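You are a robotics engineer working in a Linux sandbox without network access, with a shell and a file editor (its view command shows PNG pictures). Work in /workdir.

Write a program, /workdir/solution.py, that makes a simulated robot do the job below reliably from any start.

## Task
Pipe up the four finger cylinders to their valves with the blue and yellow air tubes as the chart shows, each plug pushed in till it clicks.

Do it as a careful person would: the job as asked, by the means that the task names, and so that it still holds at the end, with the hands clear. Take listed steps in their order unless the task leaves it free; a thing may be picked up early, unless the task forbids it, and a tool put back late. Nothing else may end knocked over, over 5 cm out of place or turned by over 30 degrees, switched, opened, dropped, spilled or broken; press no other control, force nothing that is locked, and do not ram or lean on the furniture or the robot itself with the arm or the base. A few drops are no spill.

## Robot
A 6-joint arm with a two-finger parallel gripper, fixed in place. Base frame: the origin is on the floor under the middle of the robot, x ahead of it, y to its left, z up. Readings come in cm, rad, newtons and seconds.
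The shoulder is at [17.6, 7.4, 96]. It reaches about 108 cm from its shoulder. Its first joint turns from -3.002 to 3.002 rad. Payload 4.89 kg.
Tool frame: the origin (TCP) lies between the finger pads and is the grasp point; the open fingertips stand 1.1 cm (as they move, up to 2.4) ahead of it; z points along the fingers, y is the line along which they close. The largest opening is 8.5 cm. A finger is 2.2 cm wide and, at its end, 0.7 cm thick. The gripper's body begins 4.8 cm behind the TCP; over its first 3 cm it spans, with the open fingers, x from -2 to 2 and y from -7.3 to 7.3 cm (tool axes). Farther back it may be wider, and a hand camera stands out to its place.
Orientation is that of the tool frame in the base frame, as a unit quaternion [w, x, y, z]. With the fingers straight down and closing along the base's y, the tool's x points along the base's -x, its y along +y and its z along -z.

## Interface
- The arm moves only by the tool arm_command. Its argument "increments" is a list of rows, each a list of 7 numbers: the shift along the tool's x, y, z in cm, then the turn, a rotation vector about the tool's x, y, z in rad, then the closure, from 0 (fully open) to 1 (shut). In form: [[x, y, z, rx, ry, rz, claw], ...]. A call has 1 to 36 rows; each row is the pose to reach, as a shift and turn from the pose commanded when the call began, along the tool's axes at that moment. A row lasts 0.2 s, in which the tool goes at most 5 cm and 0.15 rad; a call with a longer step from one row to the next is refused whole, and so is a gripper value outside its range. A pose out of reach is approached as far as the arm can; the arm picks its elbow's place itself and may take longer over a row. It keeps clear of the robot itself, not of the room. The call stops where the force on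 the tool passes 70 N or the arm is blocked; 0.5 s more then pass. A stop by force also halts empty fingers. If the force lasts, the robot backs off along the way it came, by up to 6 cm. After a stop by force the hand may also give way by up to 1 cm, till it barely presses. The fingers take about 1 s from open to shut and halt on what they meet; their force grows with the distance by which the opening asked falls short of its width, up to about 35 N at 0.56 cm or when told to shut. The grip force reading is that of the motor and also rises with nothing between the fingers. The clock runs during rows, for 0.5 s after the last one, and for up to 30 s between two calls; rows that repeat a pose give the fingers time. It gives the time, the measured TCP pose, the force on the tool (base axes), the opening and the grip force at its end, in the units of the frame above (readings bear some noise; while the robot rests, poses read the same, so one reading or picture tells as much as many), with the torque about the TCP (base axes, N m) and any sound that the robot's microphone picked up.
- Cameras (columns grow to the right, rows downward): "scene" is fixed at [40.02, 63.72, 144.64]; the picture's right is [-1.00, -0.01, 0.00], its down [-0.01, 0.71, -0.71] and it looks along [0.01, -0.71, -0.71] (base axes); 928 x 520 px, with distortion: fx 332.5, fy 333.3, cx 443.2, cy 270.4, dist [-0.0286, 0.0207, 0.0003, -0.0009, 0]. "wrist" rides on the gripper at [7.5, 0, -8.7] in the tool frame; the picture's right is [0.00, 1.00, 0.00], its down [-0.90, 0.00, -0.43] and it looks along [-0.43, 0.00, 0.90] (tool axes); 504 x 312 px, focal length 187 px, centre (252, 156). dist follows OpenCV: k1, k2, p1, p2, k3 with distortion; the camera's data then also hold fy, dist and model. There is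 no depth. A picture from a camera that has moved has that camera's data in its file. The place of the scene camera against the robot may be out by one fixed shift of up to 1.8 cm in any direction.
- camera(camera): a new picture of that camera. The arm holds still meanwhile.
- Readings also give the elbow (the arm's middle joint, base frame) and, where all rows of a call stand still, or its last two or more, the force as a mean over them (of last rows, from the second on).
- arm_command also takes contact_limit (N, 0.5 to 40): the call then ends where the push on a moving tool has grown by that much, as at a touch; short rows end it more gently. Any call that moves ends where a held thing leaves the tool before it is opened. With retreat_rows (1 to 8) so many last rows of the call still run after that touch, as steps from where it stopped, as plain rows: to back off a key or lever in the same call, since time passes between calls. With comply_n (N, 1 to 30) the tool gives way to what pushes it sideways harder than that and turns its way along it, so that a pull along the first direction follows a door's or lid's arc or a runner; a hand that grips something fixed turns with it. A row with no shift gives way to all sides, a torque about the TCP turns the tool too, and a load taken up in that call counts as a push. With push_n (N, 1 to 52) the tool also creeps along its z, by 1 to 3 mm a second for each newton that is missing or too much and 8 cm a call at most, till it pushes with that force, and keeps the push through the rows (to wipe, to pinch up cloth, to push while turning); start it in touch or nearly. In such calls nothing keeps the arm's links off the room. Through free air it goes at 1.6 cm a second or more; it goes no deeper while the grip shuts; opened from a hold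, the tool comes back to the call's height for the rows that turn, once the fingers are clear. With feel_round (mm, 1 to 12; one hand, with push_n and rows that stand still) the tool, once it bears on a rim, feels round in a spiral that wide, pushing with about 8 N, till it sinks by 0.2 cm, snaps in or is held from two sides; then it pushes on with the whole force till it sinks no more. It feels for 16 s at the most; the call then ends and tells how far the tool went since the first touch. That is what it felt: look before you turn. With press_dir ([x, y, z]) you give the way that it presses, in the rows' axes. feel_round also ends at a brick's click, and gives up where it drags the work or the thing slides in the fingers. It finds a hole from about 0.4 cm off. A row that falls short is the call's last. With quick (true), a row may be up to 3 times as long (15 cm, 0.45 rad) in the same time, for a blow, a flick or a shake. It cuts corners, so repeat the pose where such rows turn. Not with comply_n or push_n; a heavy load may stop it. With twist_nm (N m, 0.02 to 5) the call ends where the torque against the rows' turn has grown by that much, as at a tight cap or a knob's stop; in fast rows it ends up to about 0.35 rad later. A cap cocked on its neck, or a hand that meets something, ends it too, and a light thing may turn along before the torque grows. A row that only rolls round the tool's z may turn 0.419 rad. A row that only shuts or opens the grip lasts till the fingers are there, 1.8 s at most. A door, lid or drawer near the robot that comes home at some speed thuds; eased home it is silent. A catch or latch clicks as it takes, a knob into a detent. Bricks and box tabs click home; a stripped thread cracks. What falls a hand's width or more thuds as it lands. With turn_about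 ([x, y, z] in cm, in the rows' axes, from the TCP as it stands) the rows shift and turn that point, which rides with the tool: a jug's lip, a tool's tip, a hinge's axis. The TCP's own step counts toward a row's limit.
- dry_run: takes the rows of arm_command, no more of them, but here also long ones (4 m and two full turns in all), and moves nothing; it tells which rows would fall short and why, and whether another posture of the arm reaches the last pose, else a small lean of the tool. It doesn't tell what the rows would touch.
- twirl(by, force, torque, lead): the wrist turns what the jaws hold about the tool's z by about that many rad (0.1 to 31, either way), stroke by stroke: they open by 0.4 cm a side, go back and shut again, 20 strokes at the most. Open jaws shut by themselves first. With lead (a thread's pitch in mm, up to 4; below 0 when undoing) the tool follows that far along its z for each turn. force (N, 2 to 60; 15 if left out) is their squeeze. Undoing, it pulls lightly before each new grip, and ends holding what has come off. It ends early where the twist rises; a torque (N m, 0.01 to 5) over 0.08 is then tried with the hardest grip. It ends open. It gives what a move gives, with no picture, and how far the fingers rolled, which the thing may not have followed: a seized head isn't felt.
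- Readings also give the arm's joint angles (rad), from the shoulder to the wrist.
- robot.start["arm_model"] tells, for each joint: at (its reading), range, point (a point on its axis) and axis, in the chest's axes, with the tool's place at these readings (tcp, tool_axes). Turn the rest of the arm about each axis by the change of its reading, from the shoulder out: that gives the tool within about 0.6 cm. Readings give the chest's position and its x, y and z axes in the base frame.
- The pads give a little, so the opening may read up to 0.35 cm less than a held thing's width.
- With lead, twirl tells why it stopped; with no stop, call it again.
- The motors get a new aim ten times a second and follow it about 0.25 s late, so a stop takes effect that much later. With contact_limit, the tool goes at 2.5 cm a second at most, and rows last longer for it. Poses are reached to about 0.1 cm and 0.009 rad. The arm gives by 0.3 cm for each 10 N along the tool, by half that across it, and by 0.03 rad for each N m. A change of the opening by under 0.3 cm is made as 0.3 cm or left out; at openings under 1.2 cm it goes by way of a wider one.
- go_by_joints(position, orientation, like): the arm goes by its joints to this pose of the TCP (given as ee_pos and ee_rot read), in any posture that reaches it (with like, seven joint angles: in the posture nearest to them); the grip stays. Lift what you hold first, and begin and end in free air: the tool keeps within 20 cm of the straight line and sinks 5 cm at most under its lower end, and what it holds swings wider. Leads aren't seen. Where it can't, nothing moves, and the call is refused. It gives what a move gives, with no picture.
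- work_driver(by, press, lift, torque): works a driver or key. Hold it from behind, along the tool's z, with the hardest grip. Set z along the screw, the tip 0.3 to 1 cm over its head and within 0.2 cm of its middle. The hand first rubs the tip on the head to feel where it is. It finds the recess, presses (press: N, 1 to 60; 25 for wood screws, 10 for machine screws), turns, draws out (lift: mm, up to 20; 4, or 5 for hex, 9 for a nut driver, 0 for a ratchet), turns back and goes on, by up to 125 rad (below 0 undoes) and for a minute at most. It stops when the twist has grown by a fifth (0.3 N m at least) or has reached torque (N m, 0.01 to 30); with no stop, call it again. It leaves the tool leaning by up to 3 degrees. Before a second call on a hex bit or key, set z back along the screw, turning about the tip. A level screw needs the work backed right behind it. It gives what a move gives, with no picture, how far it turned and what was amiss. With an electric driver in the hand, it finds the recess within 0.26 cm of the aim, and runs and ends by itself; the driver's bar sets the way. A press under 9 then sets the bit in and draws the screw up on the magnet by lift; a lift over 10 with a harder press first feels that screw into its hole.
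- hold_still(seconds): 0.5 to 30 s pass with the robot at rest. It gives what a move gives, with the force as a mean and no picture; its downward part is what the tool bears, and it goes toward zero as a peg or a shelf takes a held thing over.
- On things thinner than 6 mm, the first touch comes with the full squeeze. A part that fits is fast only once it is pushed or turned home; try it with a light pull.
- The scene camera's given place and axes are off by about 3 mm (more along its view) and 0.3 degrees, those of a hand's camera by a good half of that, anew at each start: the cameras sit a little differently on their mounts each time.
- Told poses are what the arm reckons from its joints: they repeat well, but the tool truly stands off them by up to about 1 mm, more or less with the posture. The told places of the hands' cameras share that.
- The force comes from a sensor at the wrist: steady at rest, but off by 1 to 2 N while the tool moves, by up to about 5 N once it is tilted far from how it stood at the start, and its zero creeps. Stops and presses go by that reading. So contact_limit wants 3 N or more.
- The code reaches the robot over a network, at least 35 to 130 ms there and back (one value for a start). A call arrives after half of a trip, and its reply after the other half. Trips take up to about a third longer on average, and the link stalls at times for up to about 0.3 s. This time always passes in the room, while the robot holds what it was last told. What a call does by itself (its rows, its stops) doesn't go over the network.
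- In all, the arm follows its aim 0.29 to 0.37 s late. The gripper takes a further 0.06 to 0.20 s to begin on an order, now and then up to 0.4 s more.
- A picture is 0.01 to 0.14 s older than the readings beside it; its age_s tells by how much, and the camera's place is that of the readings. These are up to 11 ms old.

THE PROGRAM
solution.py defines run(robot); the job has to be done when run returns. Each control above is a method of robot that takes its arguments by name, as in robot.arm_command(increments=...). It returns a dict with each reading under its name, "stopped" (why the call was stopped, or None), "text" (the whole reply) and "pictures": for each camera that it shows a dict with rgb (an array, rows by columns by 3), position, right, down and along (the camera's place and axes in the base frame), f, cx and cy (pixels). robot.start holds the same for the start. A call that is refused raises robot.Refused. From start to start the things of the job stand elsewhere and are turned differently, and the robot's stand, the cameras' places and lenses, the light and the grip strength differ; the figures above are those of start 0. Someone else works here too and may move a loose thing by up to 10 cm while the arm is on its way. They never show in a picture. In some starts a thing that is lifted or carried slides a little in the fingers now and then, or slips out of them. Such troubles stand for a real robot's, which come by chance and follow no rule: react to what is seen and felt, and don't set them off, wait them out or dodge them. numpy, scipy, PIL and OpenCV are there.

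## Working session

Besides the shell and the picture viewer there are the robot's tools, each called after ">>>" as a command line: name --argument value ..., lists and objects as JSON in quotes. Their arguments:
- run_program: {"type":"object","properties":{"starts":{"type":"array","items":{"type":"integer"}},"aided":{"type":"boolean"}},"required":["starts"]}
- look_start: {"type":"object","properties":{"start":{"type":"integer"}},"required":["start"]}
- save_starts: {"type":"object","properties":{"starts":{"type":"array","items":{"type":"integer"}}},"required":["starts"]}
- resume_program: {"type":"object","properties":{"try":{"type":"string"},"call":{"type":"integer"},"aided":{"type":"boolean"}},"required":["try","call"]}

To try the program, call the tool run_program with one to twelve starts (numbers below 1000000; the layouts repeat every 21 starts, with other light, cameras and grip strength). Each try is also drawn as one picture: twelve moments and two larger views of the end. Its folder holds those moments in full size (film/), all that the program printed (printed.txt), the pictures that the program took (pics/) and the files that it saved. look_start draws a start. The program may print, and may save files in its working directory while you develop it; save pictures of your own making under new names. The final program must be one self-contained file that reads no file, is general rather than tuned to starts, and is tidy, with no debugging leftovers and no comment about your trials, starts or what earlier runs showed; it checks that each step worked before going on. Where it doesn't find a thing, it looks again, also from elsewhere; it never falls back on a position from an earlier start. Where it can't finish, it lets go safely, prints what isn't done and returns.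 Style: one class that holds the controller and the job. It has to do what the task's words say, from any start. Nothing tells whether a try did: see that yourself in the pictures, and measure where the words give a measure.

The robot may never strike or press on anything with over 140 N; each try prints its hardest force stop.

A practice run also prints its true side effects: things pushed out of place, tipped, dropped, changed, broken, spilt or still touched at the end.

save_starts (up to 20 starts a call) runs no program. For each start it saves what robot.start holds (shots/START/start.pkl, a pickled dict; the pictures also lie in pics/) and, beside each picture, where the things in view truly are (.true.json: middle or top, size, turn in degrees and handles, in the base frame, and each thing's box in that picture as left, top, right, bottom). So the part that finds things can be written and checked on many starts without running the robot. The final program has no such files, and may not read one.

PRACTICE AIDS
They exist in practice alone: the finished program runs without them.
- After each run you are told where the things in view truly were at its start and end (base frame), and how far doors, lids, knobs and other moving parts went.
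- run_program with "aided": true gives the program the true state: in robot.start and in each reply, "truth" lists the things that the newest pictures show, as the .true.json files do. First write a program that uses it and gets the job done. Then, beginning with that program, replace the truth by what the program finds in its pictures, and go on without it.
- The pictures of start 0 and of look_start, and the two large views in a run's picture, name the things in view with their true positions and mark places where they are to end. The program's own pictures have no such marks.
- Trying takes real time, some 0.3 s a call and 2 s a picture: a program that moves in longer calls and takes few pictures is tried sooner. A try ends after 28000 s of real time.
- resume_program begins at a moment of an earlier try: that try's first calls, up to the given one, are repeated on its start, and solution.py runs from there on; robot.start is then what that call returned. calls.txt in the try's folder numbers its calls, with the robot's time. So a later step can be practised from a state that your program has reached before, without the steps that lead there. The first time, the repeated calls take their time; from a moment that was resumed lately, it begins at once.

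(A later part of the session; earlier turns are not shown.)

>>> run_program --starts '[28,35,40,25,33,37,41,22,26,27,31,34]' --aided true

```text
start 28: the program ran to its end; ended at 1855 s after 680 calls; force stops 0; side effects: none; picture: runs/014_start28/film.png
truly, at the start (base frame, cm): blue air tube middle [63.7, 23.8, 74.3]; blue tube plug middle [64.8, 12.8, 74.7], turned 17.0 degrees; blue tube plug middle [68.8, 14.0, 74.7], turned 17.0 degrees; blue air tube middle [84.7, 22.4, 74.3]; blue tube plug middle [82.2, 11.7, 74.7], turned -2.0 degrees; blue tube plug middle [86.4, 11.5, 74.7], turned -2.0 degrees; blue air tube middle [74.9, -43.4, 74.3]; blue tube plug middle [73.3, -32.4, 74.7], turned -3.0 degrees; blue tube plug middle [77.5, -32.6, 74.7], turned -3.0 degrees; blue air tube middle [93.0, -44.6, 74.3]; blue tube plug middle [93.3, -33.5, 74.7], turned -12.0 degrees; blue tube plug middle [97.4, -34.5, 74.7], turned -12.0 degrees; yellow air tube middle [78.7, 24.8, 74.3]; yellow tube plug middle [74.4, 14.6, 74.7], turned -12.0 degrees; yellow tube plug middle [78.5, 13.8, 74.7], turned -12.0 degrees; yellow air tube middle [94.8, 27.1, 74.3]
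truly, at the end (base frame, cm): blue air tube middle [74.0, 0.3, 83.9]; blue tube plug middle [70.3, -6.8, 82.2], turned -178.0 degrees; blue tube plug middle [82.7, 2.6, 81.8], turned 150.0 degrees; blue air tube middle [78.1, -0.8, 82.3]; blue tube plug middle [70.3, -0.4, 82.2], turned 165.0 degrees; blue tube plug middle [82.7, -5.8, 81.8], turned 150.0 degrees; blue air tube middle [79.4, -20.8, 83.7]; blue tube plug middle [70.3, -19.6, 82.2], turned -1.0 degrees; blue tube plug middle [82.7, -14.2, 81.8], turned 150.0 degrees; blue air tube middle [73.8, -20.3, 84.6]; blue tube plug middle [82.7, -22.6, 81.8], turned 162.0 degrees; blue tube plug middle [70.3, -13.2, 82.2], turned 180.0 degrees; yellow air tube middle [82.7, -2.6, 82.4]; yellow tube plug middle [74.3, -0.4, 82.2], turned 180.0 degrees; yellow tube plug middle [89.9, -5.8, 81.8], turned 165.0 degrees; yellow air tube middle [81.1, 0.6, 84.3]
filled 16 setbacks 0

start 35: the program ran to its end; ended at 2417 s after 856 calls; force stops 0; side effects: none; picture: runs/014_start35/film.png
truly, at the start (base frame, cm): blue air tube middle [64.2, 30.5, 74.3]; blue tube plug middle [60.2, 20.3, 74.7], turned -10.0 degrees; blue tube plug middle [64.3, 19.5, 74.7], turned -10.0 degrees; blue air tube middle [80.2, 25.0, 74.4]; blue tube plug middle [76.5, 14.7, 74.7], turned -5.0 degrees; blue tube plug middle [80.6, 13.9, 74.7], turned -135.0 degrees; blue air tube middle [68.4, -47.9, 74.3]; blue tube plug middle [68.1, -36.8, 74.7], turned -9.0 degrees; blue tube plug middle [72.2, -37.5, 74.7], turned -9.0 degrees; blue air tube middle [89.8, -49.5, 74.3]; blue tube plug middle [85.7, -39.2, 74.7], turned 11.0 degrees; blue tube plug middle [89.9, -38.5, 74.7], turned 11.0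 degrees; yellow air tube middle [68.1, 23.6, 74.3]; yellow tube plug middle [64.8, 12.8, 74.7], turned 3.0 degrees; yellow tube plug middle [69.0, 12.9, 74.7], turned 2.0 degrees; yellow air tube middle [82.5, 23.2, 74.6]
truly, at the end (base frame, cm): blue air tube middle [75.1, -4.1, 89.9]; blue tube plug middle [77.7, 2.6, 81.8], turned 103.0 degrees; blue tube plug middle [65.3, -6.8, 82.2], turned 179.0 degrees; blue air tube middle [75.2, 1.3, 85.0]; blue tube plug middle [65.3, -0.4, 82.2], turned 166.0 degrees; blue tube plug middle [77.7, -5.8, 81.8], turned 148.0 degrees; blue air tube middle [72.3, -17.4, 82.2]; blue tube plug middle [65.3, -19.6, 82.2], turned 0.0 degrees; blue tube plug middle [77.7, -14.2, 81.8], turned 15.0 degrees; blue air tube middle [69.2, -19.6, 84.4]; blue tube plug middle [65.3, -13.2, 82.2], turned -1.0 degrees; blue tube plug middle [77.7, -22.6, 81.9], turned -8.0 degrees; yellow air tube middle [75.9, -7.8, 84.8]; yellow tube plug middle [84.9, -5.8, 81.8], turned 30.0 degrees; yellow tube plug middle [69.3, -0.4, 82.2], turned -180.0 degrees; yellow air tube middle [77.4, -1.1, 91.2]
filled 16 setbacks 0

start 40: the program ran to its end; ended at 1844 s after 692 calls; force stops 0; side effects: none; picture: runs/014_start40/film.png
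truly, at the start (base frame, cm): blue air tube middle [52.1, 12.4, 74.3]; blue tube plug middle [54.9, 1.7, 74.7], turned 26.0 degrees; blue tube plug middle [58.7, 3.5, 74.7], turned 26.0 degrees; blue air tube middle [73.4, 15.5, 74.3]; blue tube plug middle [71.7, 4.6, 74.7], turned 2.0 degrees; blue tube plug middle [75.9, 4.8, 74.7], turned 2.0 degrees; blue air tube middle [63.9, -53.9, 74.3]; blue tube plug middle [63.0, -42.9, 74.7], turned -6.0 degrees; blue tube plug middle [67.2, -43.4, 74.7], turned -6.0 degrees; blue air tube middle [79.4, -58.8, 74.5]; blue tube plug middle [80.8, -48.3, 74.7], turned 22.0 degrees; blue tube plug middle [84.7, -48.8, 74.7], turned 20.0 degrees; yellow air tube middle [63.5, 15.2, 74.3]; yellow tube plug middle [62.6, 4.2, 74.7], turned 6.0 degrees; yellow tube plug middle [66.8, 4.6, 74.7], turned 6.0 degrees; yellow air tube middle [86.0, 15.8, 74.3]
truly, at the end (base frame, cm): blue air tube middle [68.0, -11.4, 82.4]; blue tube plug middle [60.3, -10.4, 82.2], turned 179.0 degrees; blue tube plug middle [72.7, -15.8, 81.8], turned 151.0 degrees; blue air tube middle [64.1, -9.6, 84.2]; blue tube plug middle [60.3, -16.8, 82.2], turned -179.0 degrees; blue tube plug middle [72.7, -7.4, 81.8], turned 150.0 degrees; blue air tube middle [67.0, -27.1, 82.6]; blue tube plug middle [60.3, -29.6, 82.2], turned -1.0 degrees; blue tube plug middle [72.7, -24.2, 81.8], turned -2.0 degrees; blue air tube middle [67.6, -29.2, 84.4]; blue tube plug middle [72.7, -32.6, 81.8], turned 135.0 degrees; blue tube plug middle [60.3, -23.2, 82.2], turned -91.0 degrees; yellow air tube middle [72.5, -12.6, 82.3]; yellow tube plug middle [64.3, -10.4, 82.2], turned 179.0 degrees; yellow tube plug middle [79.9, -15.8, 81.8], turned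 150.0 degrees; yellow air tube middle [71.0, -9.3, 84.3]
filled 16 setbacks 1

start 25: the program ran to its end; ended at 1836 s after 695 calls; force stops 0; side effects: none; picture: runs/014_start25/film.png
truly, at the start (base frame, cm): blue air tube middle [49.3, 27.0, 74.2]; blue tube plug middle [53.0, 16.6, 74.7], turned 19.0 degrees; blue tube plug middle [56.6, 18.8, 74.7], turned 36.0 degrees; blue air tube middle [76.4, 29.6, 74.4]; blue tube plug middle [71.6, 19.6, 74.7], turned -24.0 degrees; blue tube plug middle [75.7, 18.7, 74.7], turned -15.0 degrees; blue air tube middle [61.9, -50.3, 74.3]; blue tube plug middle [62.3, -39.3, 74.7], turned -13.0 degrees; blue tube plug middle [66.4, -40.2, 74.7], turned -12.0 degrees; blue air tube middle [86.5, -47.9, 74.3]; blue tube plug middle [85.0, -36.9, 74.7], turned -3.0 degrees; blue tube plug middle [89.2, -37.2, 74.7], turned -3.0 degrees; yellow air tube middle [73.6, 24.5, 74.3]; yellow tube plug middle [67.2, 15.7, 74.7], turned -21.0 degrees; yellow tube plug middle [70.8, 13.6, 74.7], turned -26.0 degrees; yellow air tube middle [85.6, 23.8, 74.3]
truly, at the end (base frame, cm): blue air tube middle [67.5, 0.4, 83.3]; blue tube plug middle [60.3, -0.4, 82.3], turned -180.0 degrees; blue tube plug middle [72.7, -5.8, 81.8], turned 150.0 degrees; blue air tube middle [63.9, 1.3, 86.1]; blue tube plug middle [60.3, -6.8, 82.2], turned -179.0 degrees; blue tube plug middle [72.7, 2.6, 81.8], turned 105.0 degrees; blue air tube middle [67.0, -16.7, 82.5]; blue tube plug middle [60.3, -19.6, 82.2], turned -1.0 degrees; blue tube plug middle [72.7, -14.2, 81.8], turned 31.0 degrees; blue air tube middle [69.0, -15.3, 91.0]; blue tube plug middle [72.7, -22.6, 81.8], turned 100.0 degrees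; blue tube plug middle [60.3, -13.2, 82.2], turned 0.0 degrees; yellow air tube middle [76.1, -3.3, 83.4]; yellow tube plug middle [64.3, -0.4, 82.2], turned -180.0 degrees; yellow tube plug middle [79.9, -5.8, 81.8], turned 150.0 degrees; yellow air tube middle [70.2, 1.8, 84.8]
filled 16 setbacks 0

start 33: the program ran to its end; ended at 1659 s after 641 calls; force stops 0; side effects: none; picture: runs/014_start33/film.png
truly, at the start (base frame, cm): blue air tube middle [46.5, 28.4, 74.3]; blue tube plug middle [48.8, 17.6, 74.7], turned 23.0 degrees; blue tube plug middle [52.6, 19.3, 74.7], turned 23.0 degrees; blue air tube middle [69.2, 29.2, 74.3]; blue tube plug middle [66.9, 18.4, 74.7], turned -1.0 degrees; blue tube plug middle [71.1, 18.3, 74.7], turned -1.0 degrees; blue air tube middle [58.1, -49.9, 74.3]; blue tube plug middle [58.6, -38.9, 74.7], turned -14.0 degrees; blue tube plug middle [62.7, -39.9, 74.7], turned -14.0 degrees; blue air tube middle [72.6, -44.9, 74.3]; blue tube plug middle [76.3, -34.4, 74.7], turned -28.0 degrees; blue tube plug middle [79.9, -36.6, 74.7], turned -32.0 degrees; yellow air tube middle [63.3, 30.2, 74.3]; yellow tube plug middle [58.7, 20.2, 74.7], turned -13.0 degrees; yellow tube plug middle [62.8, 19.2, 74.7], turned -13.0 degrees; yellow air tube middle [82.8, 23.4, 74.3]
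truly, at the end (base frame, cm): blue air tube middle [63.6, -1.0, 83.3]; blue tube plug middle [55.3, -0.4, 82.2], turned 179.0 degrees; blue tube plug middle [67.7, -5.8, 81.9], turned 151.0 degrees; blue air tube middle [58.9, 0.6, 84.3]; blue tube plug middle [55.3, -6.8, 82.2], turned -180.0 degrees; blue tube plug middle [67.7, 2.6, 81.8], turned 136.0 degrees; blue air tube middle [63.7, -18.2, 83.5]; blue tube plug middle [55.3, -19.6, 82.2], turned 13.0 degrees; blue tube plug middle [67.7, -14.2, 81.8], turned 15.0 degrees; blue air tube middle [58.9, -20.6, 84.1]; blue tube plug middle [55.3, -13.2, 82.2], turned 0.0 degrees; blue tube plug middle [67.7, -22.6, 81.8], turned 46.0 degrees; yellow air tube middle [69.1, -4.6, 90.6]; yellow tube plug middle [74.9, 2.6, 81.8], turned 29.0 degrees; yellow tube plug middle [59.3, -6.8, 82.2], turned -165.0 degrees; yellow air tube middle [67.9, -3.7, 84.0]
filled 16 setbacks 0

start 37: the program ran to its end; ended at 1757 s after 660 calls; force stops 0; side effects: none; picture: runs/014_start37/film.png
truly, at the start (base frame, cm): blue air tube middle [51.6, 20.0, 74.3]; blue tube plug middle [50.0, 9.0, 74.7], turned 3.0 degrees; blue tube plug middle [54.2, 9.3, 74.7], turned 3.0 degrees; blue air tube middle [64.9, 17.4, 74.3]; blue tube plug middle [67.1, 6.5, 74.7], turned 23.0 degrees; blue tube plug middle [70.9, 8.1, 74.7], turned 22.0 degrees; blue air tube middle [58.0, -50.0, 74.3]; blue tube plug middle [58.6, -38.9, 74.7], turned -14.0 degrees; blue tube plug middle [62.7, -39.9, 74.7], turned -14.0 degrees; blue air tube middle [83.7, -50.3, 74.3]; blue tube plug middle [79.0, -40.3, 74.7], turned 14.0 degrees; blue tube plug middle [83.1, -39.3, 74.7], turned 14.0 degrees; yellow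 air tube middle [58.4, 17.5, 74.3]; yellow tube plug middle [57.6, 6.5, 74.7], turned 6.0 degrees; yellow tube plug middle [61.8, 7.0, 74.7], turned 8.0 degrees; yellow air tube middle [77.6, 21.0, 74.3]
truly, at the end (base frame, cm): blue air tube middle [59.0, -4.6, 84.2]; blue tube plug middle [55.3, -11.8, 82.3], turned -180.0 degrees; blue tube plug middle [67.7, -2.5, 81.8], turned 150.0 degrees; blue air tube middle [62.7, -6.4, 82.7]; blue tube plug middle [55.3, -5.4, 82.2], turned 166.0 degrees; blue tube plug middle [67.7, -10.8, 81.8], turned 151.0 degrees; blue air tube middle [63.8, -23.8, 83.5]; blue tube plug middle [55.3, -24.6, 82.3], turned 15.0 degrees; blue tube plug middle [67.7, -19.2, 81.8], turned 18.0 degrees; blue air tube middle [61.6, -25.4, 86.6]; blue tube plug middle [67.7, -27.6, 81.9], turned -179.0 degrees; blue tube plug middle [55.3, -18.2, 82.2], turned 0.0 degrees; yellow air tube middle [67.2, -7.6, 82.3]; yellow tube plug middle [59.3, -5.4, 82.2], turned 179.0 degrees; yellow tube plug middle [74.9, -10.8, 81.8], turned 150.0 degrees; yellow air tube middle [65.7, -4.3, 84.3]
filled 16 setbacks 0

start 41: the program ran to its end; ended at 1796 s after 666 calls; force stops 0; side effects: none; picture: runs/014_start41/film.png
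truly, at the start (base frame, cm): blue air tube middle [63.9, 19.8, 74.3]; blue tube plug middle [57.6, 10.2, 74.7], turned -23.0 degrees; blue tube plug middle [61.6, 9.6, 74.7], turned -30.0 degrees; blue air tube middle [74.6, 20.7, 74.4]; blue tube plug middle [75.8, 9.7, 74.7], turned 17.0 degrees; blue tube plug middle [79.7, 10.9, 74.7], turned 21.0 degrees; blue air tube middle [73.9, -53.6, 74.4]; blue tube plug middle [68.3, -44.0, 74.7], turned -44.0 degrees; blue tube plug middle [72.4, -42.6, 74.7], turned -69.0 degrees; blue air tube middle [83.4, -50.8, 74.3]; blue tube plug middle [84.4, -39.7, 74.7], turned -16.0 degrees; blue tube plug middle [88.4, -40.9, 74.7], turned -16.0 degrees; yellow air tube middle [72.2, 22.6, 75.5]; yellow tube plug middle [68.6, 12.7, 74.7], turned -20.0 degrees; yellow tube plug middle [71.8, 11.6, 74.7], turned -5.0 degrees; yellow air tube middle [81.9, 25.0, 74.3]
truly, at the end (base frame, cm): blue air tube middle [69.9, -13.3, 84.3]; blue tube plug middle [77.7, -10.8, 81.8], turned 15.0 degrees; blue tube plug middle [65.3, -5.4, 82.2], turned -179.0 degrees; blue air tube middle [72.5, -7.2, 92.0]; blue tube plug middle [65.3, -11.8, 82.2], turned -89.0 degrees; blue tube plug middle [77.7, -2.4, 81.8], turned -101.0 degrees; blue air tube middle [69.7, -16.8, 85.0]; blue tube plug middle [77.7, -19.2, 81.8], turned 150.0 degrees; blue tube plug middle [65.3, -24.6, 82.3], turned 15.0 degrees; blue air tube middle [70.6, -25.2, 83.4]; blue tube plug middle [65.3, -18.2, 82.2], turned 0.0 degrees; blue tube plug middle [77.7, -27.6, 81.8], turned 30.0 degrees; yellow air tube middle [76.9, -11.6, 83.4]; yellow tube plug middle [84.9, -10.8, 81.8], turned 14.0 degrees; yellow tube plug middle [69.3, -5.4, 82.2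], turned -91.0 degrees; yellow air tube middle [74.5, -4.6, 84.3]
filled 16 setbacks 0

start 22: the program ran to its end; ended at 1951 s after 714 calls; force stops 0; side effects: none; picture: runs/014_start22/film.png
truly, at the start (base frame, cm): blue air tube middle [48.1, 19.6, 74.3]; blue tube plug middle [48.1, 8.6, 74.7], turned 11.0 degrees; blue tube plug middle [52.2, 9.4, 74.7], turned 11.0 degrees; blue air tube middle [69.2, 19.3, 75.2]; blue tube plug middle [65.7, 9.6, 74.7], turned 154.0 degrees; blue tube plug middle [69.4, 8.4, 74.7], turned -174.0 degrees; blue air tube middle [60.5, -58.5, 74.4]; blue tube plug middle [57.6, -47.5, 74.7], turned 7.0 degrees; blue tube plug middle [61.8, -47.8, 74.7], turned 5.0 degrees; blue air tube middle [78.7, -56.9, 74.3]; blue tube plug middle [75.9, -46.2, 74.7], turned 4.0 degrees; blue tube plug middle [80.0, -45.9, 74.7], turned 4.0 degrees; yellow air tube middle [58.0, 13.3, 74.3]; yellow tube plug middle [56.4, 2.4, 74.7], turned 3.0 degrees; yellow tube plug middle [60.6, 2.6, 74.7], turned 3.0 degrees; yellow air tube middle [71.7, 13.6, 74.3]
truly, at the end (base frame, cm): blue air tube middle [63.0, -11.4, 82.5]; blue tube plug middle [55.3, -10.4, 82.2], turned -180.0 degrees; blue tube plug middle [67.7, -15.8, 81.9], turned 151.0 degrees; blue air tube middle [63.7, -13.7, 91.5]; blue tube plug middle [67.7, -7.4, 81.8], turned 104.0 degrees; blue tube plug middle [55.3, -16.8, 82.2], turned 179.0 degrees; blue air tube middle [59.3, -22.1, 88.0]; blue tube plug middle [67.7, -24.2, 81.8], turned 162.0 degrees; blue tube plug middle [55.3, -29.6, 82.2], turned 14.0 degrees; blue air tube middle [60.0, -28.5, 84.1]; blue tube plug middle [67.7, -32.7, 81.8], turned -106.0 degrees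; blue tube plug middle [55.3, -23.2, 82.3], turned -45.0 degrees; yellow air tube middle [67.6, -12.6, 82.4]; yellow tube plug middle [59.3, -10.4, 82.2], turned 180.0 degrees; yellow tube plug middle [74.9, -15.8, 81.8], turned 149.0 degrees; yellow air tube middle [65.5, -9.0, 84.3]
filled 16 setbacks 2

start 26: the program ran to its end; ended at 1988 s after 745 calls; force stops 0; side effects: none; picture: runs/014_start26/film.png
truly, at the start (base frame, cm): blue air tube middle [49.4, 27.2, 74.3]; blue tube plug middle [43.8, 17.7, 74.7], turned -20.0 degrees; blue tube plug middle [47.8, 16.3, 74.7], turned -19.0 degrees; blue air tube middle [67.0, 22.2, 74.3]; blue tube plug middle [60.7, 13.0, 74.7], turned -24.0 degrees; blue tube plug middle [64.7, 11.5, 74.7], turned -24.0 degrees; blue air tube middle [54.9, -48.3, 74.5]; blue tube plug middle [52.6, -37.3, 74.7], turned 4.0 degrees; blue tube plug middle [56.9, -37.6, 74.7], turned -88.0 degrees; blue air tube middle [75.7, -44.8, 74.3]; blue tube plug middle [74.9, -33.8, 74.7], turned -7.0 degrees; blue tube plug middle [79.1, -34.3, 74.7], turned -7.0 degrees; yellow air tube middle [56.5, 25.7, 74.3]; yellow tube plug middle [52.7, 15.3, 74.7], turned -9.0 degrees; yellow tube plug middle [56.8, 14.7, 74.7], turned -9.0 degrees; yellow air tube middle [75.4, 29.0, 74.6]
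truly, at the end (base frame, cm): blue air tube middle [60.1, -5.3, 88.1]; blue tube plug middle [62.7, 2.6, 81.8], turned 45.0 degrees; blue tube plug middle [50.3, -6.8, 82.2], turned -149.0 degrees; blue air tube middle [58.4, -2.0, 82.9]; blue tube plug middle [50.3, -0.4, 82.2], turned 151.0 degrees; blue tube plug middle [62.7, -5.8, 81.8], turned 151.0 degrees; blue air tube middle [57.4, -17.5, 81.9]; blue tube plug middle [50.3, -19.6, 82.2], turned 0.0 degrees; blue tube plug middle [62.7, -14.2, 81.8], turned 29.0 degrees; blue air tube middle [55.5, -20.4, 84.9]; blue tube plug middle [50.3, -13.2, 82.2], turned 14.0 degrees; blue tube plug middle [62.7, -22.6, 81.8], turned 59.0 degrees; yellow air tube middle [62.5, -2.6, 82.7]; yellow tube plug middle [54.3, -0.4, 82.2], turned 163.0 degrees; yellow tube plug middle [69.9, -5.8, 81.8], turned 152.0 degrees; yellow air tube middle [64.6, -5.3, 88.5]
filled 16 setbacks 0

start 27: the program ran to its end; ended at 1833 s after 667 calls; force stops 0; side effects: none; picture: runs/014_start27/film.png
truly, at the start (base frame, cm): blue air tube middle [50.9, 20.4, 74.3]; blue tube plug middle [47.5, 9.9, 74.7], turned -7.0 degrees; blue tube plug middle [51.7, 9.4, 74.7], turned -7.0 degrees; blue air tube middle [72.6, 20.5, 74.3]; blue tube plug middle [66.4, 11.4, 74.7], turned -24.0 degrees; blue tube plug middle [70.3, 9.7, 74.7], turned -23.0 degrees; blue air tube middle [59.1, -50.8, 74.3]; blue tube plug middle [57.9, -39.8, 74.7], turned -5.0 degrees; blue tube plug middle [62.1, -40.2, 74.7], turned -5.0 degrees; blue air tube middle [86.7, -52.0, 74.3]; blue tube plug middle [79.9, -43.3, 74.7], turned 28.0 degrees; blue tube plug middle [83.6, -41.4, 74.7], turned 28.0 degrees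; yellow air tube middle [59.0, 23.6, 74.3]; yellow tube plug middle [56.6, 12.8, 74.7], turned -2.0 degrees; yellow tube plug middle [60.8, 12.6, 74.7], turned -2.0 degrees; yellow air tube middle [80.6, 18.3, 74.3]
truly, at the end (base frame, cm): blue air tube middle [59.9, -13.3, 84.9]; blue tube plug middle [67.7, -10.8, 81.8], turned 16.0 degrees; blue tube plug middle [55.3, -5.4, 82.3], turned -180.0 degrees; blue air tube middle [61.3, -5.2, 91.5]; blue tube plug middle [55.3, -11.8, 82.2], turned -179.0 degrees; blue tube plug middle [67.7, -2.4, 81.9], turned -75.0 degrees; blue air tube middle [62.9, -21.2, 82.1]; blue tube plug middle [55.3, -24.6, 82.2], turned 15.0 degrees; blue tube plug middle [67.7, -19.2, 81.8], turned -14.0 degrees; blue air tube middle [64.7, -20.6, 89.1]; blue tube plug middle [67.7, -27.6, 81.8], turned 165.0 degrees; blue tube plug middle [55.3, -18.2, 82.2], turned 0.0 degrees; yellow air tube middle [67.8, -7.4, 82.5]; yellow tube plug middle [59.3, -5.4, 82.2], turned 180.0 degrees; yellow tube plug middle [74.9, -10.8, 81.8], turned 150.0 degrees; yellow air tube middle [65.6, -2.7, 85.2]
filled 16 setbacks 0

start 31: the program ran to its end; ended at 1760 s after 652 calls; force stops 0; side effects: none; picture: runs/014_start31/film.png
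truly, at the start (base frame, cm): blue air tube middle [54.2, 30.3, 74.3]; blue tube plug middle [51.9, 19.5, 74.7], turned -1.0 degrees; blue tube plug middle [56.1, 19.4, 74.7], turned -1.0 degrees; blue air tube middle [74.9, 34.9, 74.3]; blue tube plug middle [69.0, 25.5, 74.7], turned -21.0 degrees; blue tube plug middle [72.9, 24.0, 74.7], turned -21.0 degrees; blue air tube middle [65.9, -39.0, 74.3]; blue tube plug middle [63.4, -28.2, 74.7], turned 2.0 degrees; blue tube plug middle [67.6, -28.1, 74.7], turned 2.0 degrees; blue air tube middle [86.0, -42.0, 74.3]; blue tube plug middle [82.6, -31.5, 74.7], turned 7.0 degrees; blue tube plug middle [86.7, -31.0, 74.7], turned 7.0 degrees; yellow air tube middle [62.6, 27.8, 74.3]; yellow tube plug middle [63.4, 16.8, 74.7], turned 15.0 degrees; yellow tube plug middle [67.5, 17.9, 74.7], turned 15.0 degrees; yellow air tube middle [85.9, 33.4, 74.3]
truly, at the end (base frame, cm): blue air tube middle [65.0, -3.3, 84.3]; blue tube plug middle [72.7, -0.8, 81.9], turned 16.0 degrees; blue tube plug middle [60.3, 4.6, 82.2], turned -179.0 degrees; blue air tube middle [65.0, 6.0, 84.9]; blue tube plug middle [60.3, -1.8, 82.2], turned -180.0 degrees; blue tube plug middle [72.7, 7.6, 81.8], turned 136.0 degrees; blue air tube middle [67.4, -12.4, 82.1]; blue tube plug middle [60.3, -14.6, 82.2], turned 0.0 degrees; blue tube plug middle [72.7, -9.2, 81.8], turned 28.0 degrees; blue air tube middle [65.6, -15.3, 85.0]; blue tube plug middle [60.3, -8.2, 82.2], turned 14.0 degrees; blue tube plug middle [72.7, -17.6, 81.8], turned 45.0 degrees; yellow air tube middle [72.7, 2.7, 83.4]; yellow tube plug middle [64.3, 4.6, 82.2], turned -166.0 degrees; yellow tube plug middle [79.9, -0.8, 81.8], turned 150.0 degrees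; yellow air tube middle [69.5, 5.4, 84.1]
filled 16 setbacks 0

start 34: the program ran to its end; ended at 2194 s after 807 calls; force stops 0; side effects: none; picture: runs/014_start34/film.png
truly, at the start (base frame, cm): blue air tube middle [56.6, 28.2, 74.3]; blue tube plug middle [54.4, 17.4, 74.7], turned -1.0 degrees; blue tube plug middle [58.6, 17.3, 74.7], turned -1.0 degrees; blue air tube middle [72.8, 27.9, 74.4]; blue tube plug middle [72.4, 17.0, 74.7], turned 9.0 degrees; blue tube plug middle [76.3, 17.3, 74.7], turned 10.0 degrees; blue air tube middle [66.2, -50.0, 74.3]; blue tube plug middle [61.3, -40.2, 74.7], turned 19.0 degrees; blue tube plug middle [63.9, -39.3, 74.7], turned 22.0 degrees; blue air tube middle [85.7, -48.9, 74.3]; blue tube plug middle [83.3, -38.1, 74.7], turned 2.0 degrees; blue tube plug middle [87.5, -38.0, 74.7], turned 2.0 degrees; yellow air tube middle [67.5, 28.6, 74.4]; yellow tube plug middle [64.1, 17.7, 74.7], turned -8.0 degrees; yellow tube plug middle [67.1, 18.1, 74.7], turned -105.0 degrees; yellow air tube middle [84.5, 23.6, 74.3]
truly, at the end (base frame, cm): blue air tube middle [65.4, -7.4, 84.2]; blue tube plug middle [72.7, -5.8, 81.8], turned 15.0 degrees; blue tube plug middle [60.3, -0.4, 82.2], turned -180.0 degrees; blue air tube middle [68.0, -2.7, 91.8]; blue tube plug middle [60.3, -6.8, 82.2], turned -91.0 degrees; blue tube plug middle [72.7, 2.6, 81.8], turned -136.0 degrees; blue air tube middle [64.4, -11.6, 86.1]; blue tube plug middle [72.7, -14.2, 81.8], turned 164.0 degrees; blue tube plug middle [60.3, -19.6, 82.2], turned 15.0 degrees; blue air tube middle [67.4, -17.6, 91.6]; blue tube plug middle [72.7, -22.6, 81.8], turned 177.0 degrees; blue tube plug middle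 [60.3, -13.2, 82.3], turned 0.0 degrees; yellow air tube middle [71.0, -7.6, 84.8]; yellow tube plug middle [79.9, -5.8, 81.8], turned 16.0 degrees; yellow tube plug middle [64.3, -0.4, 82.2], turned -179.0 degrees; yellow air tube middle [74.4, -5.9, 87.1]
filled 16 setbacks 2
```

```bash
cd /workdir && cp -r src src_v4 && ls && ls runs | tail -30 && wc -l src/* && cat dev/build.py
```

```text
dev
pics
runs
shots
solution.py
src
src_v1
src_v2
src_v3
src_v4
start0
tmp
010_start9
011_start0
011_start11
011_start2
011_start7
012_start0
013_start0
013_start1
013_start12
013_start14
013_start16
013_start19
013_start20
013_start3
013_start4
013_start7
013_start8
013_start9
014_start22
014_start25
014_start26
014_start27
014_start28
014_start31
014_start33
014_start34
014_start35
014_start37
014_start40
014_start41
  232 src/a_head.py
  113 src/b_move.py
  482 src/c_see.py
  228 src/d_plan.py
  521 src/e_job.py
 1576 total
import sys
s=''.join(open(f'/workdir/src/{n}.py').read() for n in ('a_head','b_move','c_see','d_plan','e_job'))
open('/workdir/tmp/clean.py','w').write(s)
if len(sys.argv)>1:
    s=s[:s.index('\n\ndef run(robot):')]+open('/workdir/dev/wrap.py').read()+f'\nMAX_FILLED, MAX_SETBACKS = {sys.argv[1]}, {sys.argv[2]}\n'
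compile(s,'solution.py','exec')
open('/workdir/solution.py','w').write(s)
```

```bash
cd /workdir && for d in runs/014_*; do echo == $d; grep -E "SETBACK|END|!" $d/log.txt | grep -v '! snap' | cut -c1-200; done
```

```text
== runs/014_start22
385 1053s SETBACK (('4', 'yellow'), ('C', 'yellow')) the fingers did not close on the plug's barrel
629 1728s SETBACK (('3', 'blue'), ('D', 'blue')) the plug did not snap in
714 1951s END filled 16 setbacks 2 real 1835s cpu 159s
== runs/014_start25
477 1222s   ! None stopped in row 4: the force on the tool changed by as much a F [ 0.4  0.4 -3.8] [-0.3 -8.4 23.9]
480 1233s   ! None stopped in row 4: the force on the tool changed by as much a F [ 2.7  2.1 -2.4] [ -3.5 -11.9  23.1]
483 1242s   ! None stopped in row 3: the force on the tool changed by as much a F [ 1.8  0.5 -2. ] [-0.3 -5.9 23.5]
486 1254s   ! None stopped in row 5: the force on the tool changed by as much a F [ 2.2  0.6 -3.4] [-0.7 -8.2 25. ]
488 1261s   ! None stopped in row 4: the force on the tool changed by as much a F [ 3.6  1.3 -5.6] [-2.7 -7.6 26.9]
490 1267s   ! None stopped in row 2: the force on the tool changed by as much a F [ 3.2  1.4 -5.7] [-3.2 -7.6 26. ]
695 1835s END filled 16 setbacks 0 real 1814s cpu 131s
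== runs/014_start26
506 1298s   ! None stopped in row 12: the force on the tool changed by as much  F [-0.1 -0.9  1.6] [ -2.6 -31.5   2.4]
745 1988s END filled 16 setbacks 0 real 1902s cpu 149s
== runs/014_start27
571 1562s   ! None stopped in row 13: the force on the tool changed by as much  F [-0.5  1.1  1.3] [ 14.4 -31.3   2.3]
667 1832s END filled 16 setbacks 0 real 1687s cpu 120s
== runs/014_start28
583 1569s   ! None stopped in row 13: the force on the tool changed by as much  F [ 0.2 -0.9  1.3] [  9.5 -30.7   2.6]
680 1854s END filled 16 setbacks 0 real 1768s cpu 149s
== runs/014_start31
652 1760s END filled 16 setbacks 0 real 1603s cpu 130s
== runs/014_start33
641 1659s END filled 16 setbacks 0 real 1616s cpu 124s
== runs/014_start34
215 581s SETBACK (('2', 'yellow'), ('A', 'yellow')) the plug did not snap in
476 1283s   ! None stopped in row 6: the force on the tool changed by as much a F [0.  1.1 1.1] [ -7.3 -31.3   3.1]
599 1639s SETBACK (('3', 'yellow'), ('D', 'yellow')) the plug did not snap in
807 2193s END filled 16 setbacks 2 real 2231s cpu 173s
== runs/014_start35
210 550s   ! None stopped in row 13: the force on the tool changed by as much  F [-0.2  0.4  0.1] [ 6.3 33.   2.4]
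241 650s   ! None stopped in row 12: the force on the tool changed by as much  F [0.3 0.5 1. ] [-5.7 41.4  2.4]
721 2004s   ! None stopped in row 11: the force on the tool changed by as much  F [-0.2  0.7 -0.5] [ -8.2 -33.9   2.4]
750 2110s   ! None stopped in row 12: the force on the tool changed by as much  F [-0.9  1.  -0.3] [ -3.1 -25.1   2.4]
856 2417s END filled 16 setbacks 0 real 2185s cpu 203s
== runs/014_start37
565 1499s   ! None stopped in row 12: the force on the tool changed by as much  F [-0.1  0.3  0.1] [ 13.  -29.9   2.4]
660 1757s END filled 16 setbacks 0 real 1589s cpu 122s
== runs/014_start40
409 1081s SETBACK (('4', 'yellow'), ('C', 'yellow')) the plug did not snap in
692 1844s END filled 16 setbacks 1 real 1683s cpu 146s
== runs/014_start41
666 1796s END filled 16 setbacks 0 real 1681s cpu 133s
```

```bash
cd /workdir && cat src/a_head.py src/b_move.py
```

```text
"""Pipe four finger cylinders to their valves with blue and yellow air tubes.

The hand camera finds the plate, the chart and the plugs. A plug is taken by its
barrel with the hand leaning along it, stood upright over its port and pushed in
till the microphone hears it snap. Lengths are in cm, angles in rad.
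"""
from functools import lru_cache
from itertools import combinations, groupby, permutations, product
from types import SimpleNamespace

import cv2
import numpy as np
from scipy import ndimage
from scipy.optimize import least_squares
from scipy.spatial.distance import cdist
from scipy.spatial.transform import Rotation

UP = np.array([0.0, 0.0, 1.0])
TABLE = 74.0

# The plate's frame: origin on the table under its middle, x to the rear, y to the left.
VALVE_Y = (9.6, 3.2, -3.2, -9.6)
CYLINDER_Y = (12.6, 4.2, -4.2, -12.6)
PORTS = {}
for index in range(4):
    PORTS["1234"[index], "blue"] = np.array([-11.6, VALVE_Y[index], 7.35])
    PORTS["1234"[index], "yellow"] = np.array([-7.6, VALVE_Y[index], 7.35])
    PORTS["ABCD"[index], "blue"] = np.array([0.7, CYLINDER_Y[index], 7.0])
    PORTS["ABCD"[index], "yellow"] = np.array([8.0, CYLINDER_Y[index], 7.0])
# Blocks that stand on the table: x from, x to, y of the middle, half width, top, shade.
BLOCKS = [(-17.0, 17.0, 0.0, 17.5, 0.8, 0.8), (-13.1, -6.1, 0.0, 12.2, 2.6, 0.6),
          (-12.1, -9.0, 13.6, 1.4, 2.4, None), (-12.1, -9.0, -13.9, 1.7, 2.4, None)]
for index in range(4):
    BLOCKS += [(-13.1, -6.1, VALVE_Y[index], 1.3, 5.6, 0.55),
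               (-15.8, -13.1, VALVE_Y[index], 1.35, 5.9, 0.1),
               (-15.5, -13.4, VALVE_Y[index], 1.05, 5.92, 0.85),
               (-0.7, 1.8, CYLINDER_Y[index], 2.0, 5.1, 0.2),
               (1.8, 6.8, CYLINDER_Y[index], 1.9, 5.0, 0.7),
               (6.8, 9.3, CYLINDER_Y[index], 2.0, 5.1, 0.2),
               (9.3, 12.6, CYLINDER_Y[index], 0.8, 3.8, None),
               (12.6, 14.2, CYLINDER_Y[index], 1.1, 6.5, 0.1)]
BLOCKS += [(x - 0.8, x + 0.8, y, 0.8, z, None) for x, y, z in PORTS.values()]
TABLE_FRONT, TABLE_BACK, TABLE_SIDE = -23.0, 48.0, 70.0

# The chart: its size and slope, and its blue dots from its lower left corner.
CHART_SIZE, CHART_DRAWING = (42.4, 30.3), 32.0
CHART_SLOPE = np.radians(60.0)
CHART_VALVES = np.array([[x, 5.9] for x in (6.55, 11.55, 16.6, 21.6)])
CHART_CYLINDERS = np.array([[x, 16.2] for x in (4.15, 10.75, 17.35, 23.95)])

# A plug along its axis, from its middle towards its tip: from, to, radius.
STEM, NUT, BARREL = (0.55, 1.9, 0.29), (0.05, 0.55, 0.74), (-1.95, 0.05, 0.7)
BOOT, TUBE = (-2.45, -1.95, 0.32), (-3.6, -2.45, 0.2)
TIP, SEAT_DEPTH, PLUG_WIDTH = 1.95, 1.15, 1.4
TUBE_LENGTH, TUBE_WIDTH, TUBE_STEP = 35.2, 0.4, 0.8
ARCH_HEIGHT, HOIST_HEIGHT = 26.0, 40.0

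# The arm: first axis, sideways offset of the wrist, links, joint ranges.
ARM_BASE = np.array([6.0, 0.0, 96.0])
WRIST_OFFSET, UPPER_ARM, FOREARM, WRIST_LINK, HAND_LENGTH = 13.4, 42.5, 39.2, 10.0, 24.2
JOINT_LOW = np.array([-2.9, -1.6, 0.2, -1.05, 0.3, -2.97])
JOINT_HIGH = np.array([2.9, 1.9, 2.78, 4.65, 2.84, 2.97])
CAMERA_PLACE = np.array([7.5, 0.0, -8.7])
CAMERA_AXES = np.array([[0.0, 1.0, 0.0], [-0.903, 0.0, -0.43], [-0.43, 0.0, 0.903]])
SIGHT = 52.0  # Farther off, a plug shows too small to be measured.
FULL_OPENING, PICK_OPENING, RELEASE_OPENING = 8.5, 3.0, 2.5


def unit(vector):
    vector = np.asarray(vector, float)
    return vector / np.maximum(np.linalg.norm(vector, axis=-1, keepdims=True), 1e-9)


def level(vector):
    """The direction of a vector as seen from above."""
    return unit(vector * np.array([1.0, 1.0, 0.0]))


def turn(rotation_vector):
    return Rotation.from_rotvec(rotation_vector).as_matrix()


def heading(angle):
    return np.array([np.cos(angle), np.sin(angle), 0.0])


def frame(z, x):
    """The axes (columns) with this z and with x as near as may be to the given one."""
    z = unit(z)
    x = unit(x - z * np.dot(x, z))
    return np.column_stack([x, np.cross(z, x), z])


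def angle_between(a, b):
    return np.arccos(np.clip(np.dot(unit(a), unit(b)), -1.0, 1.0))


def ramp(value, low, high):
    return np.clip((value - low) / (high - low), 0.0, 1.0)


def posture(position, axes, slack=0.0):
    """The joint angles (elbow up) for a tool pose and the arm's joint places, or None."""
    wrist = position - HAND_LENGTH * axes[:, 2]
    x, y, _ = wrist - ARM_BASE
    if np.hypot(x, y) < WRIST_OFFSET + 5.0:
        return None
    pan = np.arctan2(y, x) - np.arcsin(WRIST_OFFSET / np.hypot(x, y))
    out, across = heading(pan), heading(pan + np.pi / 2)
    link = unit(np.cross(axes[:, 2], across))
    knuckle = wrist - WRIST_LINK * link
    far, high = (knuckle - ARM_BASE) @ out, knuckle[2] - ARM_BASE[2]
    cosine = (far ** 2 + high ** 2 - UPPER_ARM ** 2 - FOREARM ** 2) / (2 * UPPER_ARM * FOREARM)
    if abs(cosine) > 1.0:
        return None
    bend = np.arccos(cosine)
    lift = np.arctan2(far, high) - np.arctan2(FOREARM * np.sin(bend), UPPER_ARM + FOREARM * cosine)
    joints = np.array([pan, lift, bend, lift + bend + np.arctan2(link[2], link @ out),
                       np.arccos(axes[:, 2] @ across),
                       np.arctan2(np.cross(axes[:, 0], link) @ axes[:, 2], -link @ axes[:, 0])])
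    if np.any(joints < JOINT_LOW - slack) or np.any(joints > JOINT_HIGH + slack):
        return None
    elbow = ARM_BASE + UPPER_ARM * (out * np.sin(lift) + UP * np.cos(lift))
    return SimpleNamespace(joints=joints, wrist=wrist, knuckle=knuckle, elbow=elbow, across=across)


def fingertip(opening):
    """How far the fingertips stand ahead of the TCP."""
    return np.sqrt(5.715 ** 2 - (opening / 2 - 0.49) ** 2) - 3.25


def hand_bars(opening):
    """The jaws' parts as bars in the tool's y-z plane: two ends, half thickness, half width."""
    tip, half = fingertip(opening), opening / 2
    swing = np.arcsin(3.76 / 5.715) - np.arcsin((half - 0.49) / 5.715)
    joint = (3.06 + 3.17 * np.cos(swing - 0.12), -8.3 + 3.17 * np.sin(swing - 0.12))
    pivot, heel = (half + 0.78, tip - 4.5), (half + 2.57, tip - 5.1)
    bars = [((half + 0.36, tip - 0.36), (half + 0.36, tip - 3.9), 0.36, 1.1),
            ((half + 0.75, tip - 2.2), (half + 0.95, tip - 4.2), 0.4, 0.8),
            (pivot, heel, 0.65, 1.35), ((1.27, -7.66), pivot, 0.62, 1.95),
            (joint, heel, 0.65, 1.35), ((3.06, -8.3), joint, 0.65, 0.8)]
    mirrored = [((-a[0], a[1]), (-b[0], b[1]), thick, wide) for a, b, thick, wide in bars]
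    return bars + mirrored + [((-1.2, -5.6), (1.2, -5.6), 0.8, 1.7), ((-2.4, -8.2), (2.4, -8.2), 1.3, 2.0)]


@lru_cache
def hand_balls(opening):
    """Balls (x, y, z, radius) in the tool frame that stand for the hand and its camera."""
    balls = []
    for start, end, thick, wide in hand_bars(opening):
        count = int(np.hypot(*np.subtract(end, start)) / (1.8 * thick)) + 2
        side = max(wide - 0.8 * thick, 0.0)
        balls += [(x, y, z, thick) for y, z in np.linspace(start, end, count) for x in (-side, 0.0, side)]
    balls += [(0.0, 0.0, z, 4.0) for z in (-12.0, -15.0, -18.0, -21.0, -24.0)] + [(0.0, 0.0, -26.5, 4.2)]
    balls += [(x, y, -10.0, 1.3) for x, y in 2.6 * np.array([heading(a)[:2] for a in np.arange(8) * np.pi / 4])]
    balls += [(-4.6, y, z, 1.3) for y in (-1.2, 1.2) for z in (-9.2, -11.4)]
    balls += [(8.1, y, -9.9, 1.9) for y in (-0.7, 0.7)] + [(4.6, 0.0, -11.8, 0.7), (5.8, 0.0, -11.2, 0.7)]
    return np.array(balls)


def aimed(camera, direction, yaw, above):
    """The tool pose that has the camera here and this direction so far above the middle of its picture."""
    axes = frame(direction, -heading(yaw)) @ frame(CAMERA_AXES[2] - above * CAMERA_AXES[1], np.array([1.0, 0.0, 0.0])).T
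    return camera - axes @ CAMERA_PLACE, axes


def between(start, end, step, swing):
    """Poses along the straight way from one pose to another, without the first."""
    rotation = Rotation.from_matrix(start[1].T @ end[1]).as_rotvec()
    count = int(max(np.linalg.norm(end[0] - start[0]) / step, np.linalg.norm(rotation) / swing)) + 1
    shares = np.arange(1, count + 1)[:, None] / count
    return list(zip(start[0] + shares * (end[0] - start[0]), start[1] @ turn(shares * rotation)))


def directions_around(count):
    """Directions spread evenly over the sphere, from the top down."""
    turns = np.arange(count)
    rise = 1.0 - (2 * turns + 1) / count
    flat = np.sqrt(1.0 - rise ** 2)
    return np.column_stack([flat * np.cos(2.39996 * turns), flat * np.sin(2.39996 * turns), rise])


def project(view, points):
    """Pixel places (column, row) and depths of points."""
    local = (points - view.position) @ view.axes.T
    depth = np.maximum(local[..., 2], 1e-3)
    return view.centre + view.focal * local[..., :2] / depth[..., None], depth


def rays(view, pixels):
    local = (np.asarray(pixels, float) - view.centre) / view.focal
    return unit(np.concatenate([local, np.ones_like(local[..., :1])], -1) @ view.axes)


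def on_level(view, pixels, height):
    directions = rays(view, pixels)
    return view.position + directions * ((height - view.position[2]) / np.minimum(directions[..., 2:], -0.05))


def sample(image, pixels):
    """An image's values at pixel places, zero outside it."""
    flat = pixels.reshape(-1, 2)
    values = ndimage.map_coordinates(image, [flat[:, 1], flat[:, 0]], order=1, mode="constant")
    return values.reshape(pixels.shape[:-1])


def plug_cover(patch, shifts, axes, blur):
    """How far each ray of a patch sees a plug's coloured and its brass parts, for several poses of it."""
    cosine = axes @ patch.directions.T
    sine = np.sqrt(np.maximum(1.0 - cosine ** 2, 1e-4))
    aside = np.abs(axes @ patch.moments.T - np.cross(axes, shifts) @ patch.directions.T) / sine
    station = (axes @ patch.feet.T - (axes * shifts).sum(axis=1, keepdims=True)
               + cosine * (shifts @ patch.directions.T)) / sine ** 2
    covers = []
    for start, end, radius in (BARREL, BOOT, TUBE, STEM, NUT):
        chord = np.sqrt(np.maximum(radius ** 2 - aside ** 2, 0.0))
        inside = np.minimum(station - start, end - station) * sine
        cap = radius - np.sqrt(aside ** 2 + (np.minimum(inside, 0.0) / (np.abs(cosine) + 2e-3)) ** 2)
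        margin = np.minimum(radius - aside, np.maximum(inside + chord * np.abs(cosine), cap))
        covers.append(0.5 + 0.5 * np.tanh(margin / blur))
    plastic, brass = np.max(covers[:3], axis=0), np.max(covers[3:], axis=0)
    in_front = 0.5 + 0.5 * np.tanh(((station - NUT[0]) * sine - chord * cosine) / blur)
    share = brass * (1.0 - plastic * (1.0 - in_front))
    return np.minimum(plastic + brass, 1.0) - share, share


class Setback(Exception):
    """A step of the job did not work."""


class Piper:
    """The controller and the job."""

    def __init__(self, robot):
        self.robot = robot
        self.opening = FULL_OPENING
        self.mount_error = np.zeros(6)
        self.partner = {}
        self.filled = []
        self.plugs, self.strays = [], {}
        self.setbacks = 0
        self.held = None
        self.sounds, self.checked = [], 0
        self.random = np.random.default_rng(0)
        self.note(robot.start)
        self.open_view = self.make_view(robot.start["pictures"]["wrist"], FULL_OPENING)

    # ------------------------------------------------------------------ moving

    def note(self, reply):
        w, x, y, z = reply["ee_rot"]
        self.position = np.array(reply["ee_pos"], float)
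        self.axes = Rotation.from_quat([x, y, z, w]).as_matrix()
        self.force = np.array(reply["force"], float)
        self.torque = 100.0 * np.array(reply["wrist_torque"], float)
        self.width = reply["grip_width"]
        self.sounds.append(str(reply.get("heard", "")))
        return reply.get("stopped")

    def command(self, rows, **options):
        """Send rows of shifts and turns with the present grip; tell why the call stopped, if it did."""
        claw = 1.0 - self.opening / FULL_OPENING
        options = {name: np.asarray(value).tolist() for name, value in options.items() if value is not None}
        try:
            return self.note(self.robot.arm_command(increments=[[*map(float, row), claw] for row in rows], **options))
        except self.robot.Refused as refusal:
            raise Setback(f"a move was refused: {refusal}") from refusal

    def follow(self, poses, limit=None):
        """Run the tool through poses that lie a row apart; tell why it stopped, if it did."""
        for first in range(0, len(poses), 22):
            rows = [[*(position - self.position) @ self.axes, *Rotation.from_matrix(self.axes.T @ axes).as_rotvec()]
                    for position, axes in poses[first:first + 22]]
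            stopped = self.command(rows, contact_limit=limit)
            if stopped:
                return stopped
        return None

    def glide(self, position, axes=None, step=4.0, limit=None):
        """Go straight to a pose."""
        goal = position, self.axes if axes is None else axes
        return self.follow(between((self.position, self.axes), goal, step, 0.125), limit)

    def settle(self, position, axes):
        """Take out what a move left between the tool and its pose."""
        for _ in range(2):
            if np.linalg.norm(position - self.position) > 0.07 or np.abs(axes - self.axes).max() > 0.012:
                self.glide(position, axes, 1.0)

        self.opening = opening
        self.command([np.zeros(6)] * 2)

    def travel(self, position, axes, anchor=None, wary=False):
        """Go to a pose round whatever is in the way; where tubes may catch go gently, and give way to them."""
        way = self.plan_way(position, axes, anchor)
        if way is None:
            raise Setback("there is no free way")
        wary = bool(wary or self.held or self.heard("pop", self.checked))
        trail, limit = [(self.position, self.axes)] + way.poses, 7.0 + min(2.0 * np.linalg.norm(axes - self.axes), 3.0)
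        for guarded, steps in groupby(range(len(way.poses)), lambda k: wary or any(way.risks[max(k - 1, 0):k + 2])):
            if self.follow([way.poses[k] for k in steps], limit if guarded else None):
                reached = np.argmin([np.linalg.norm(p - self.position) + 10.0 * np.linalg.norm(a - self.axes) for p, a in trail])
                self.glide(*trail[max(reached - 2, 0)], 1.0)
                raise Setback("the hand met something on its way")

    def back_off(self, distance):
        """Draw the hand back along its fingers, as far as it is free to go."""
        for way in (-self.axes[:, 2], unit(UP - self.axes[:, 2]), unit(ARM_BASE + 20.0 * UP - self.position)):
            for length in (distance, 0.6 * distance):
                if self.clearance(self.position + length * way, self.axes, self.opening) > 0.3:
                    if self.glide(self.position + length * way, step=0.5, limit=7.0):
                        self.glide(self.position - 1.5 * way, step=0.5)
                    return

    def rise(self):
        """Lift the hand over the tubes' arches, stepping aside or turning away from a tube that catches on it."""
        start, axes = self.position, self.axes
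        lift = max(TABLE + ARCH_HEIGHT + 2.0 - start[2], 0.0) * UP
        dodges = [(aside, axes) for aside in np.array([(0, 0, 0), (0, 6, 0), (0, -6, 0), (5, 0, 0), (-6, 0, 0)]) @ axes.T]
        dodges += [(0.0, axes @ swing) for swing in turn([(0, 0, 1.2), (0, 0, -1.2), (0, 0.6, 0), (0, -0.6, 0)])]
        for aside, turned in dodges:
            tops = [start + aside + lift - inward * level(start - ARM_BASE) for inward in (0.0, 6.0, 12.0, 18.0)]
            try:
                self.travel(start + aside, turned, wary=True)
                self.travel(next((top for top in tops if self.clearance(top, turned, self.opening) > 2.0), tops[0]), turned, wary=True)
                return
            except Setback:
                continue
        if self.clearance(self.position + lift, self.axes, self.opening) > 0.0:
            self.glide(self.position + lift, step=0.5, limit=30.0)

    def look_at(self, target, offset, yaw=0.0):
        """A picture of a place from about this offset, or None where the hand can't get there."""
        for position, axes in self.view_poses(target, np.asarray(offset, float), yaw):
            try:
                self.travel(position, axes)
            except Setback:
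                continue
            return self.picture()
        return None

    def picture(self):
        return self.make_view(self.robot.camera(camera="wrist")["pictures"]["wrist"], self.width)
```

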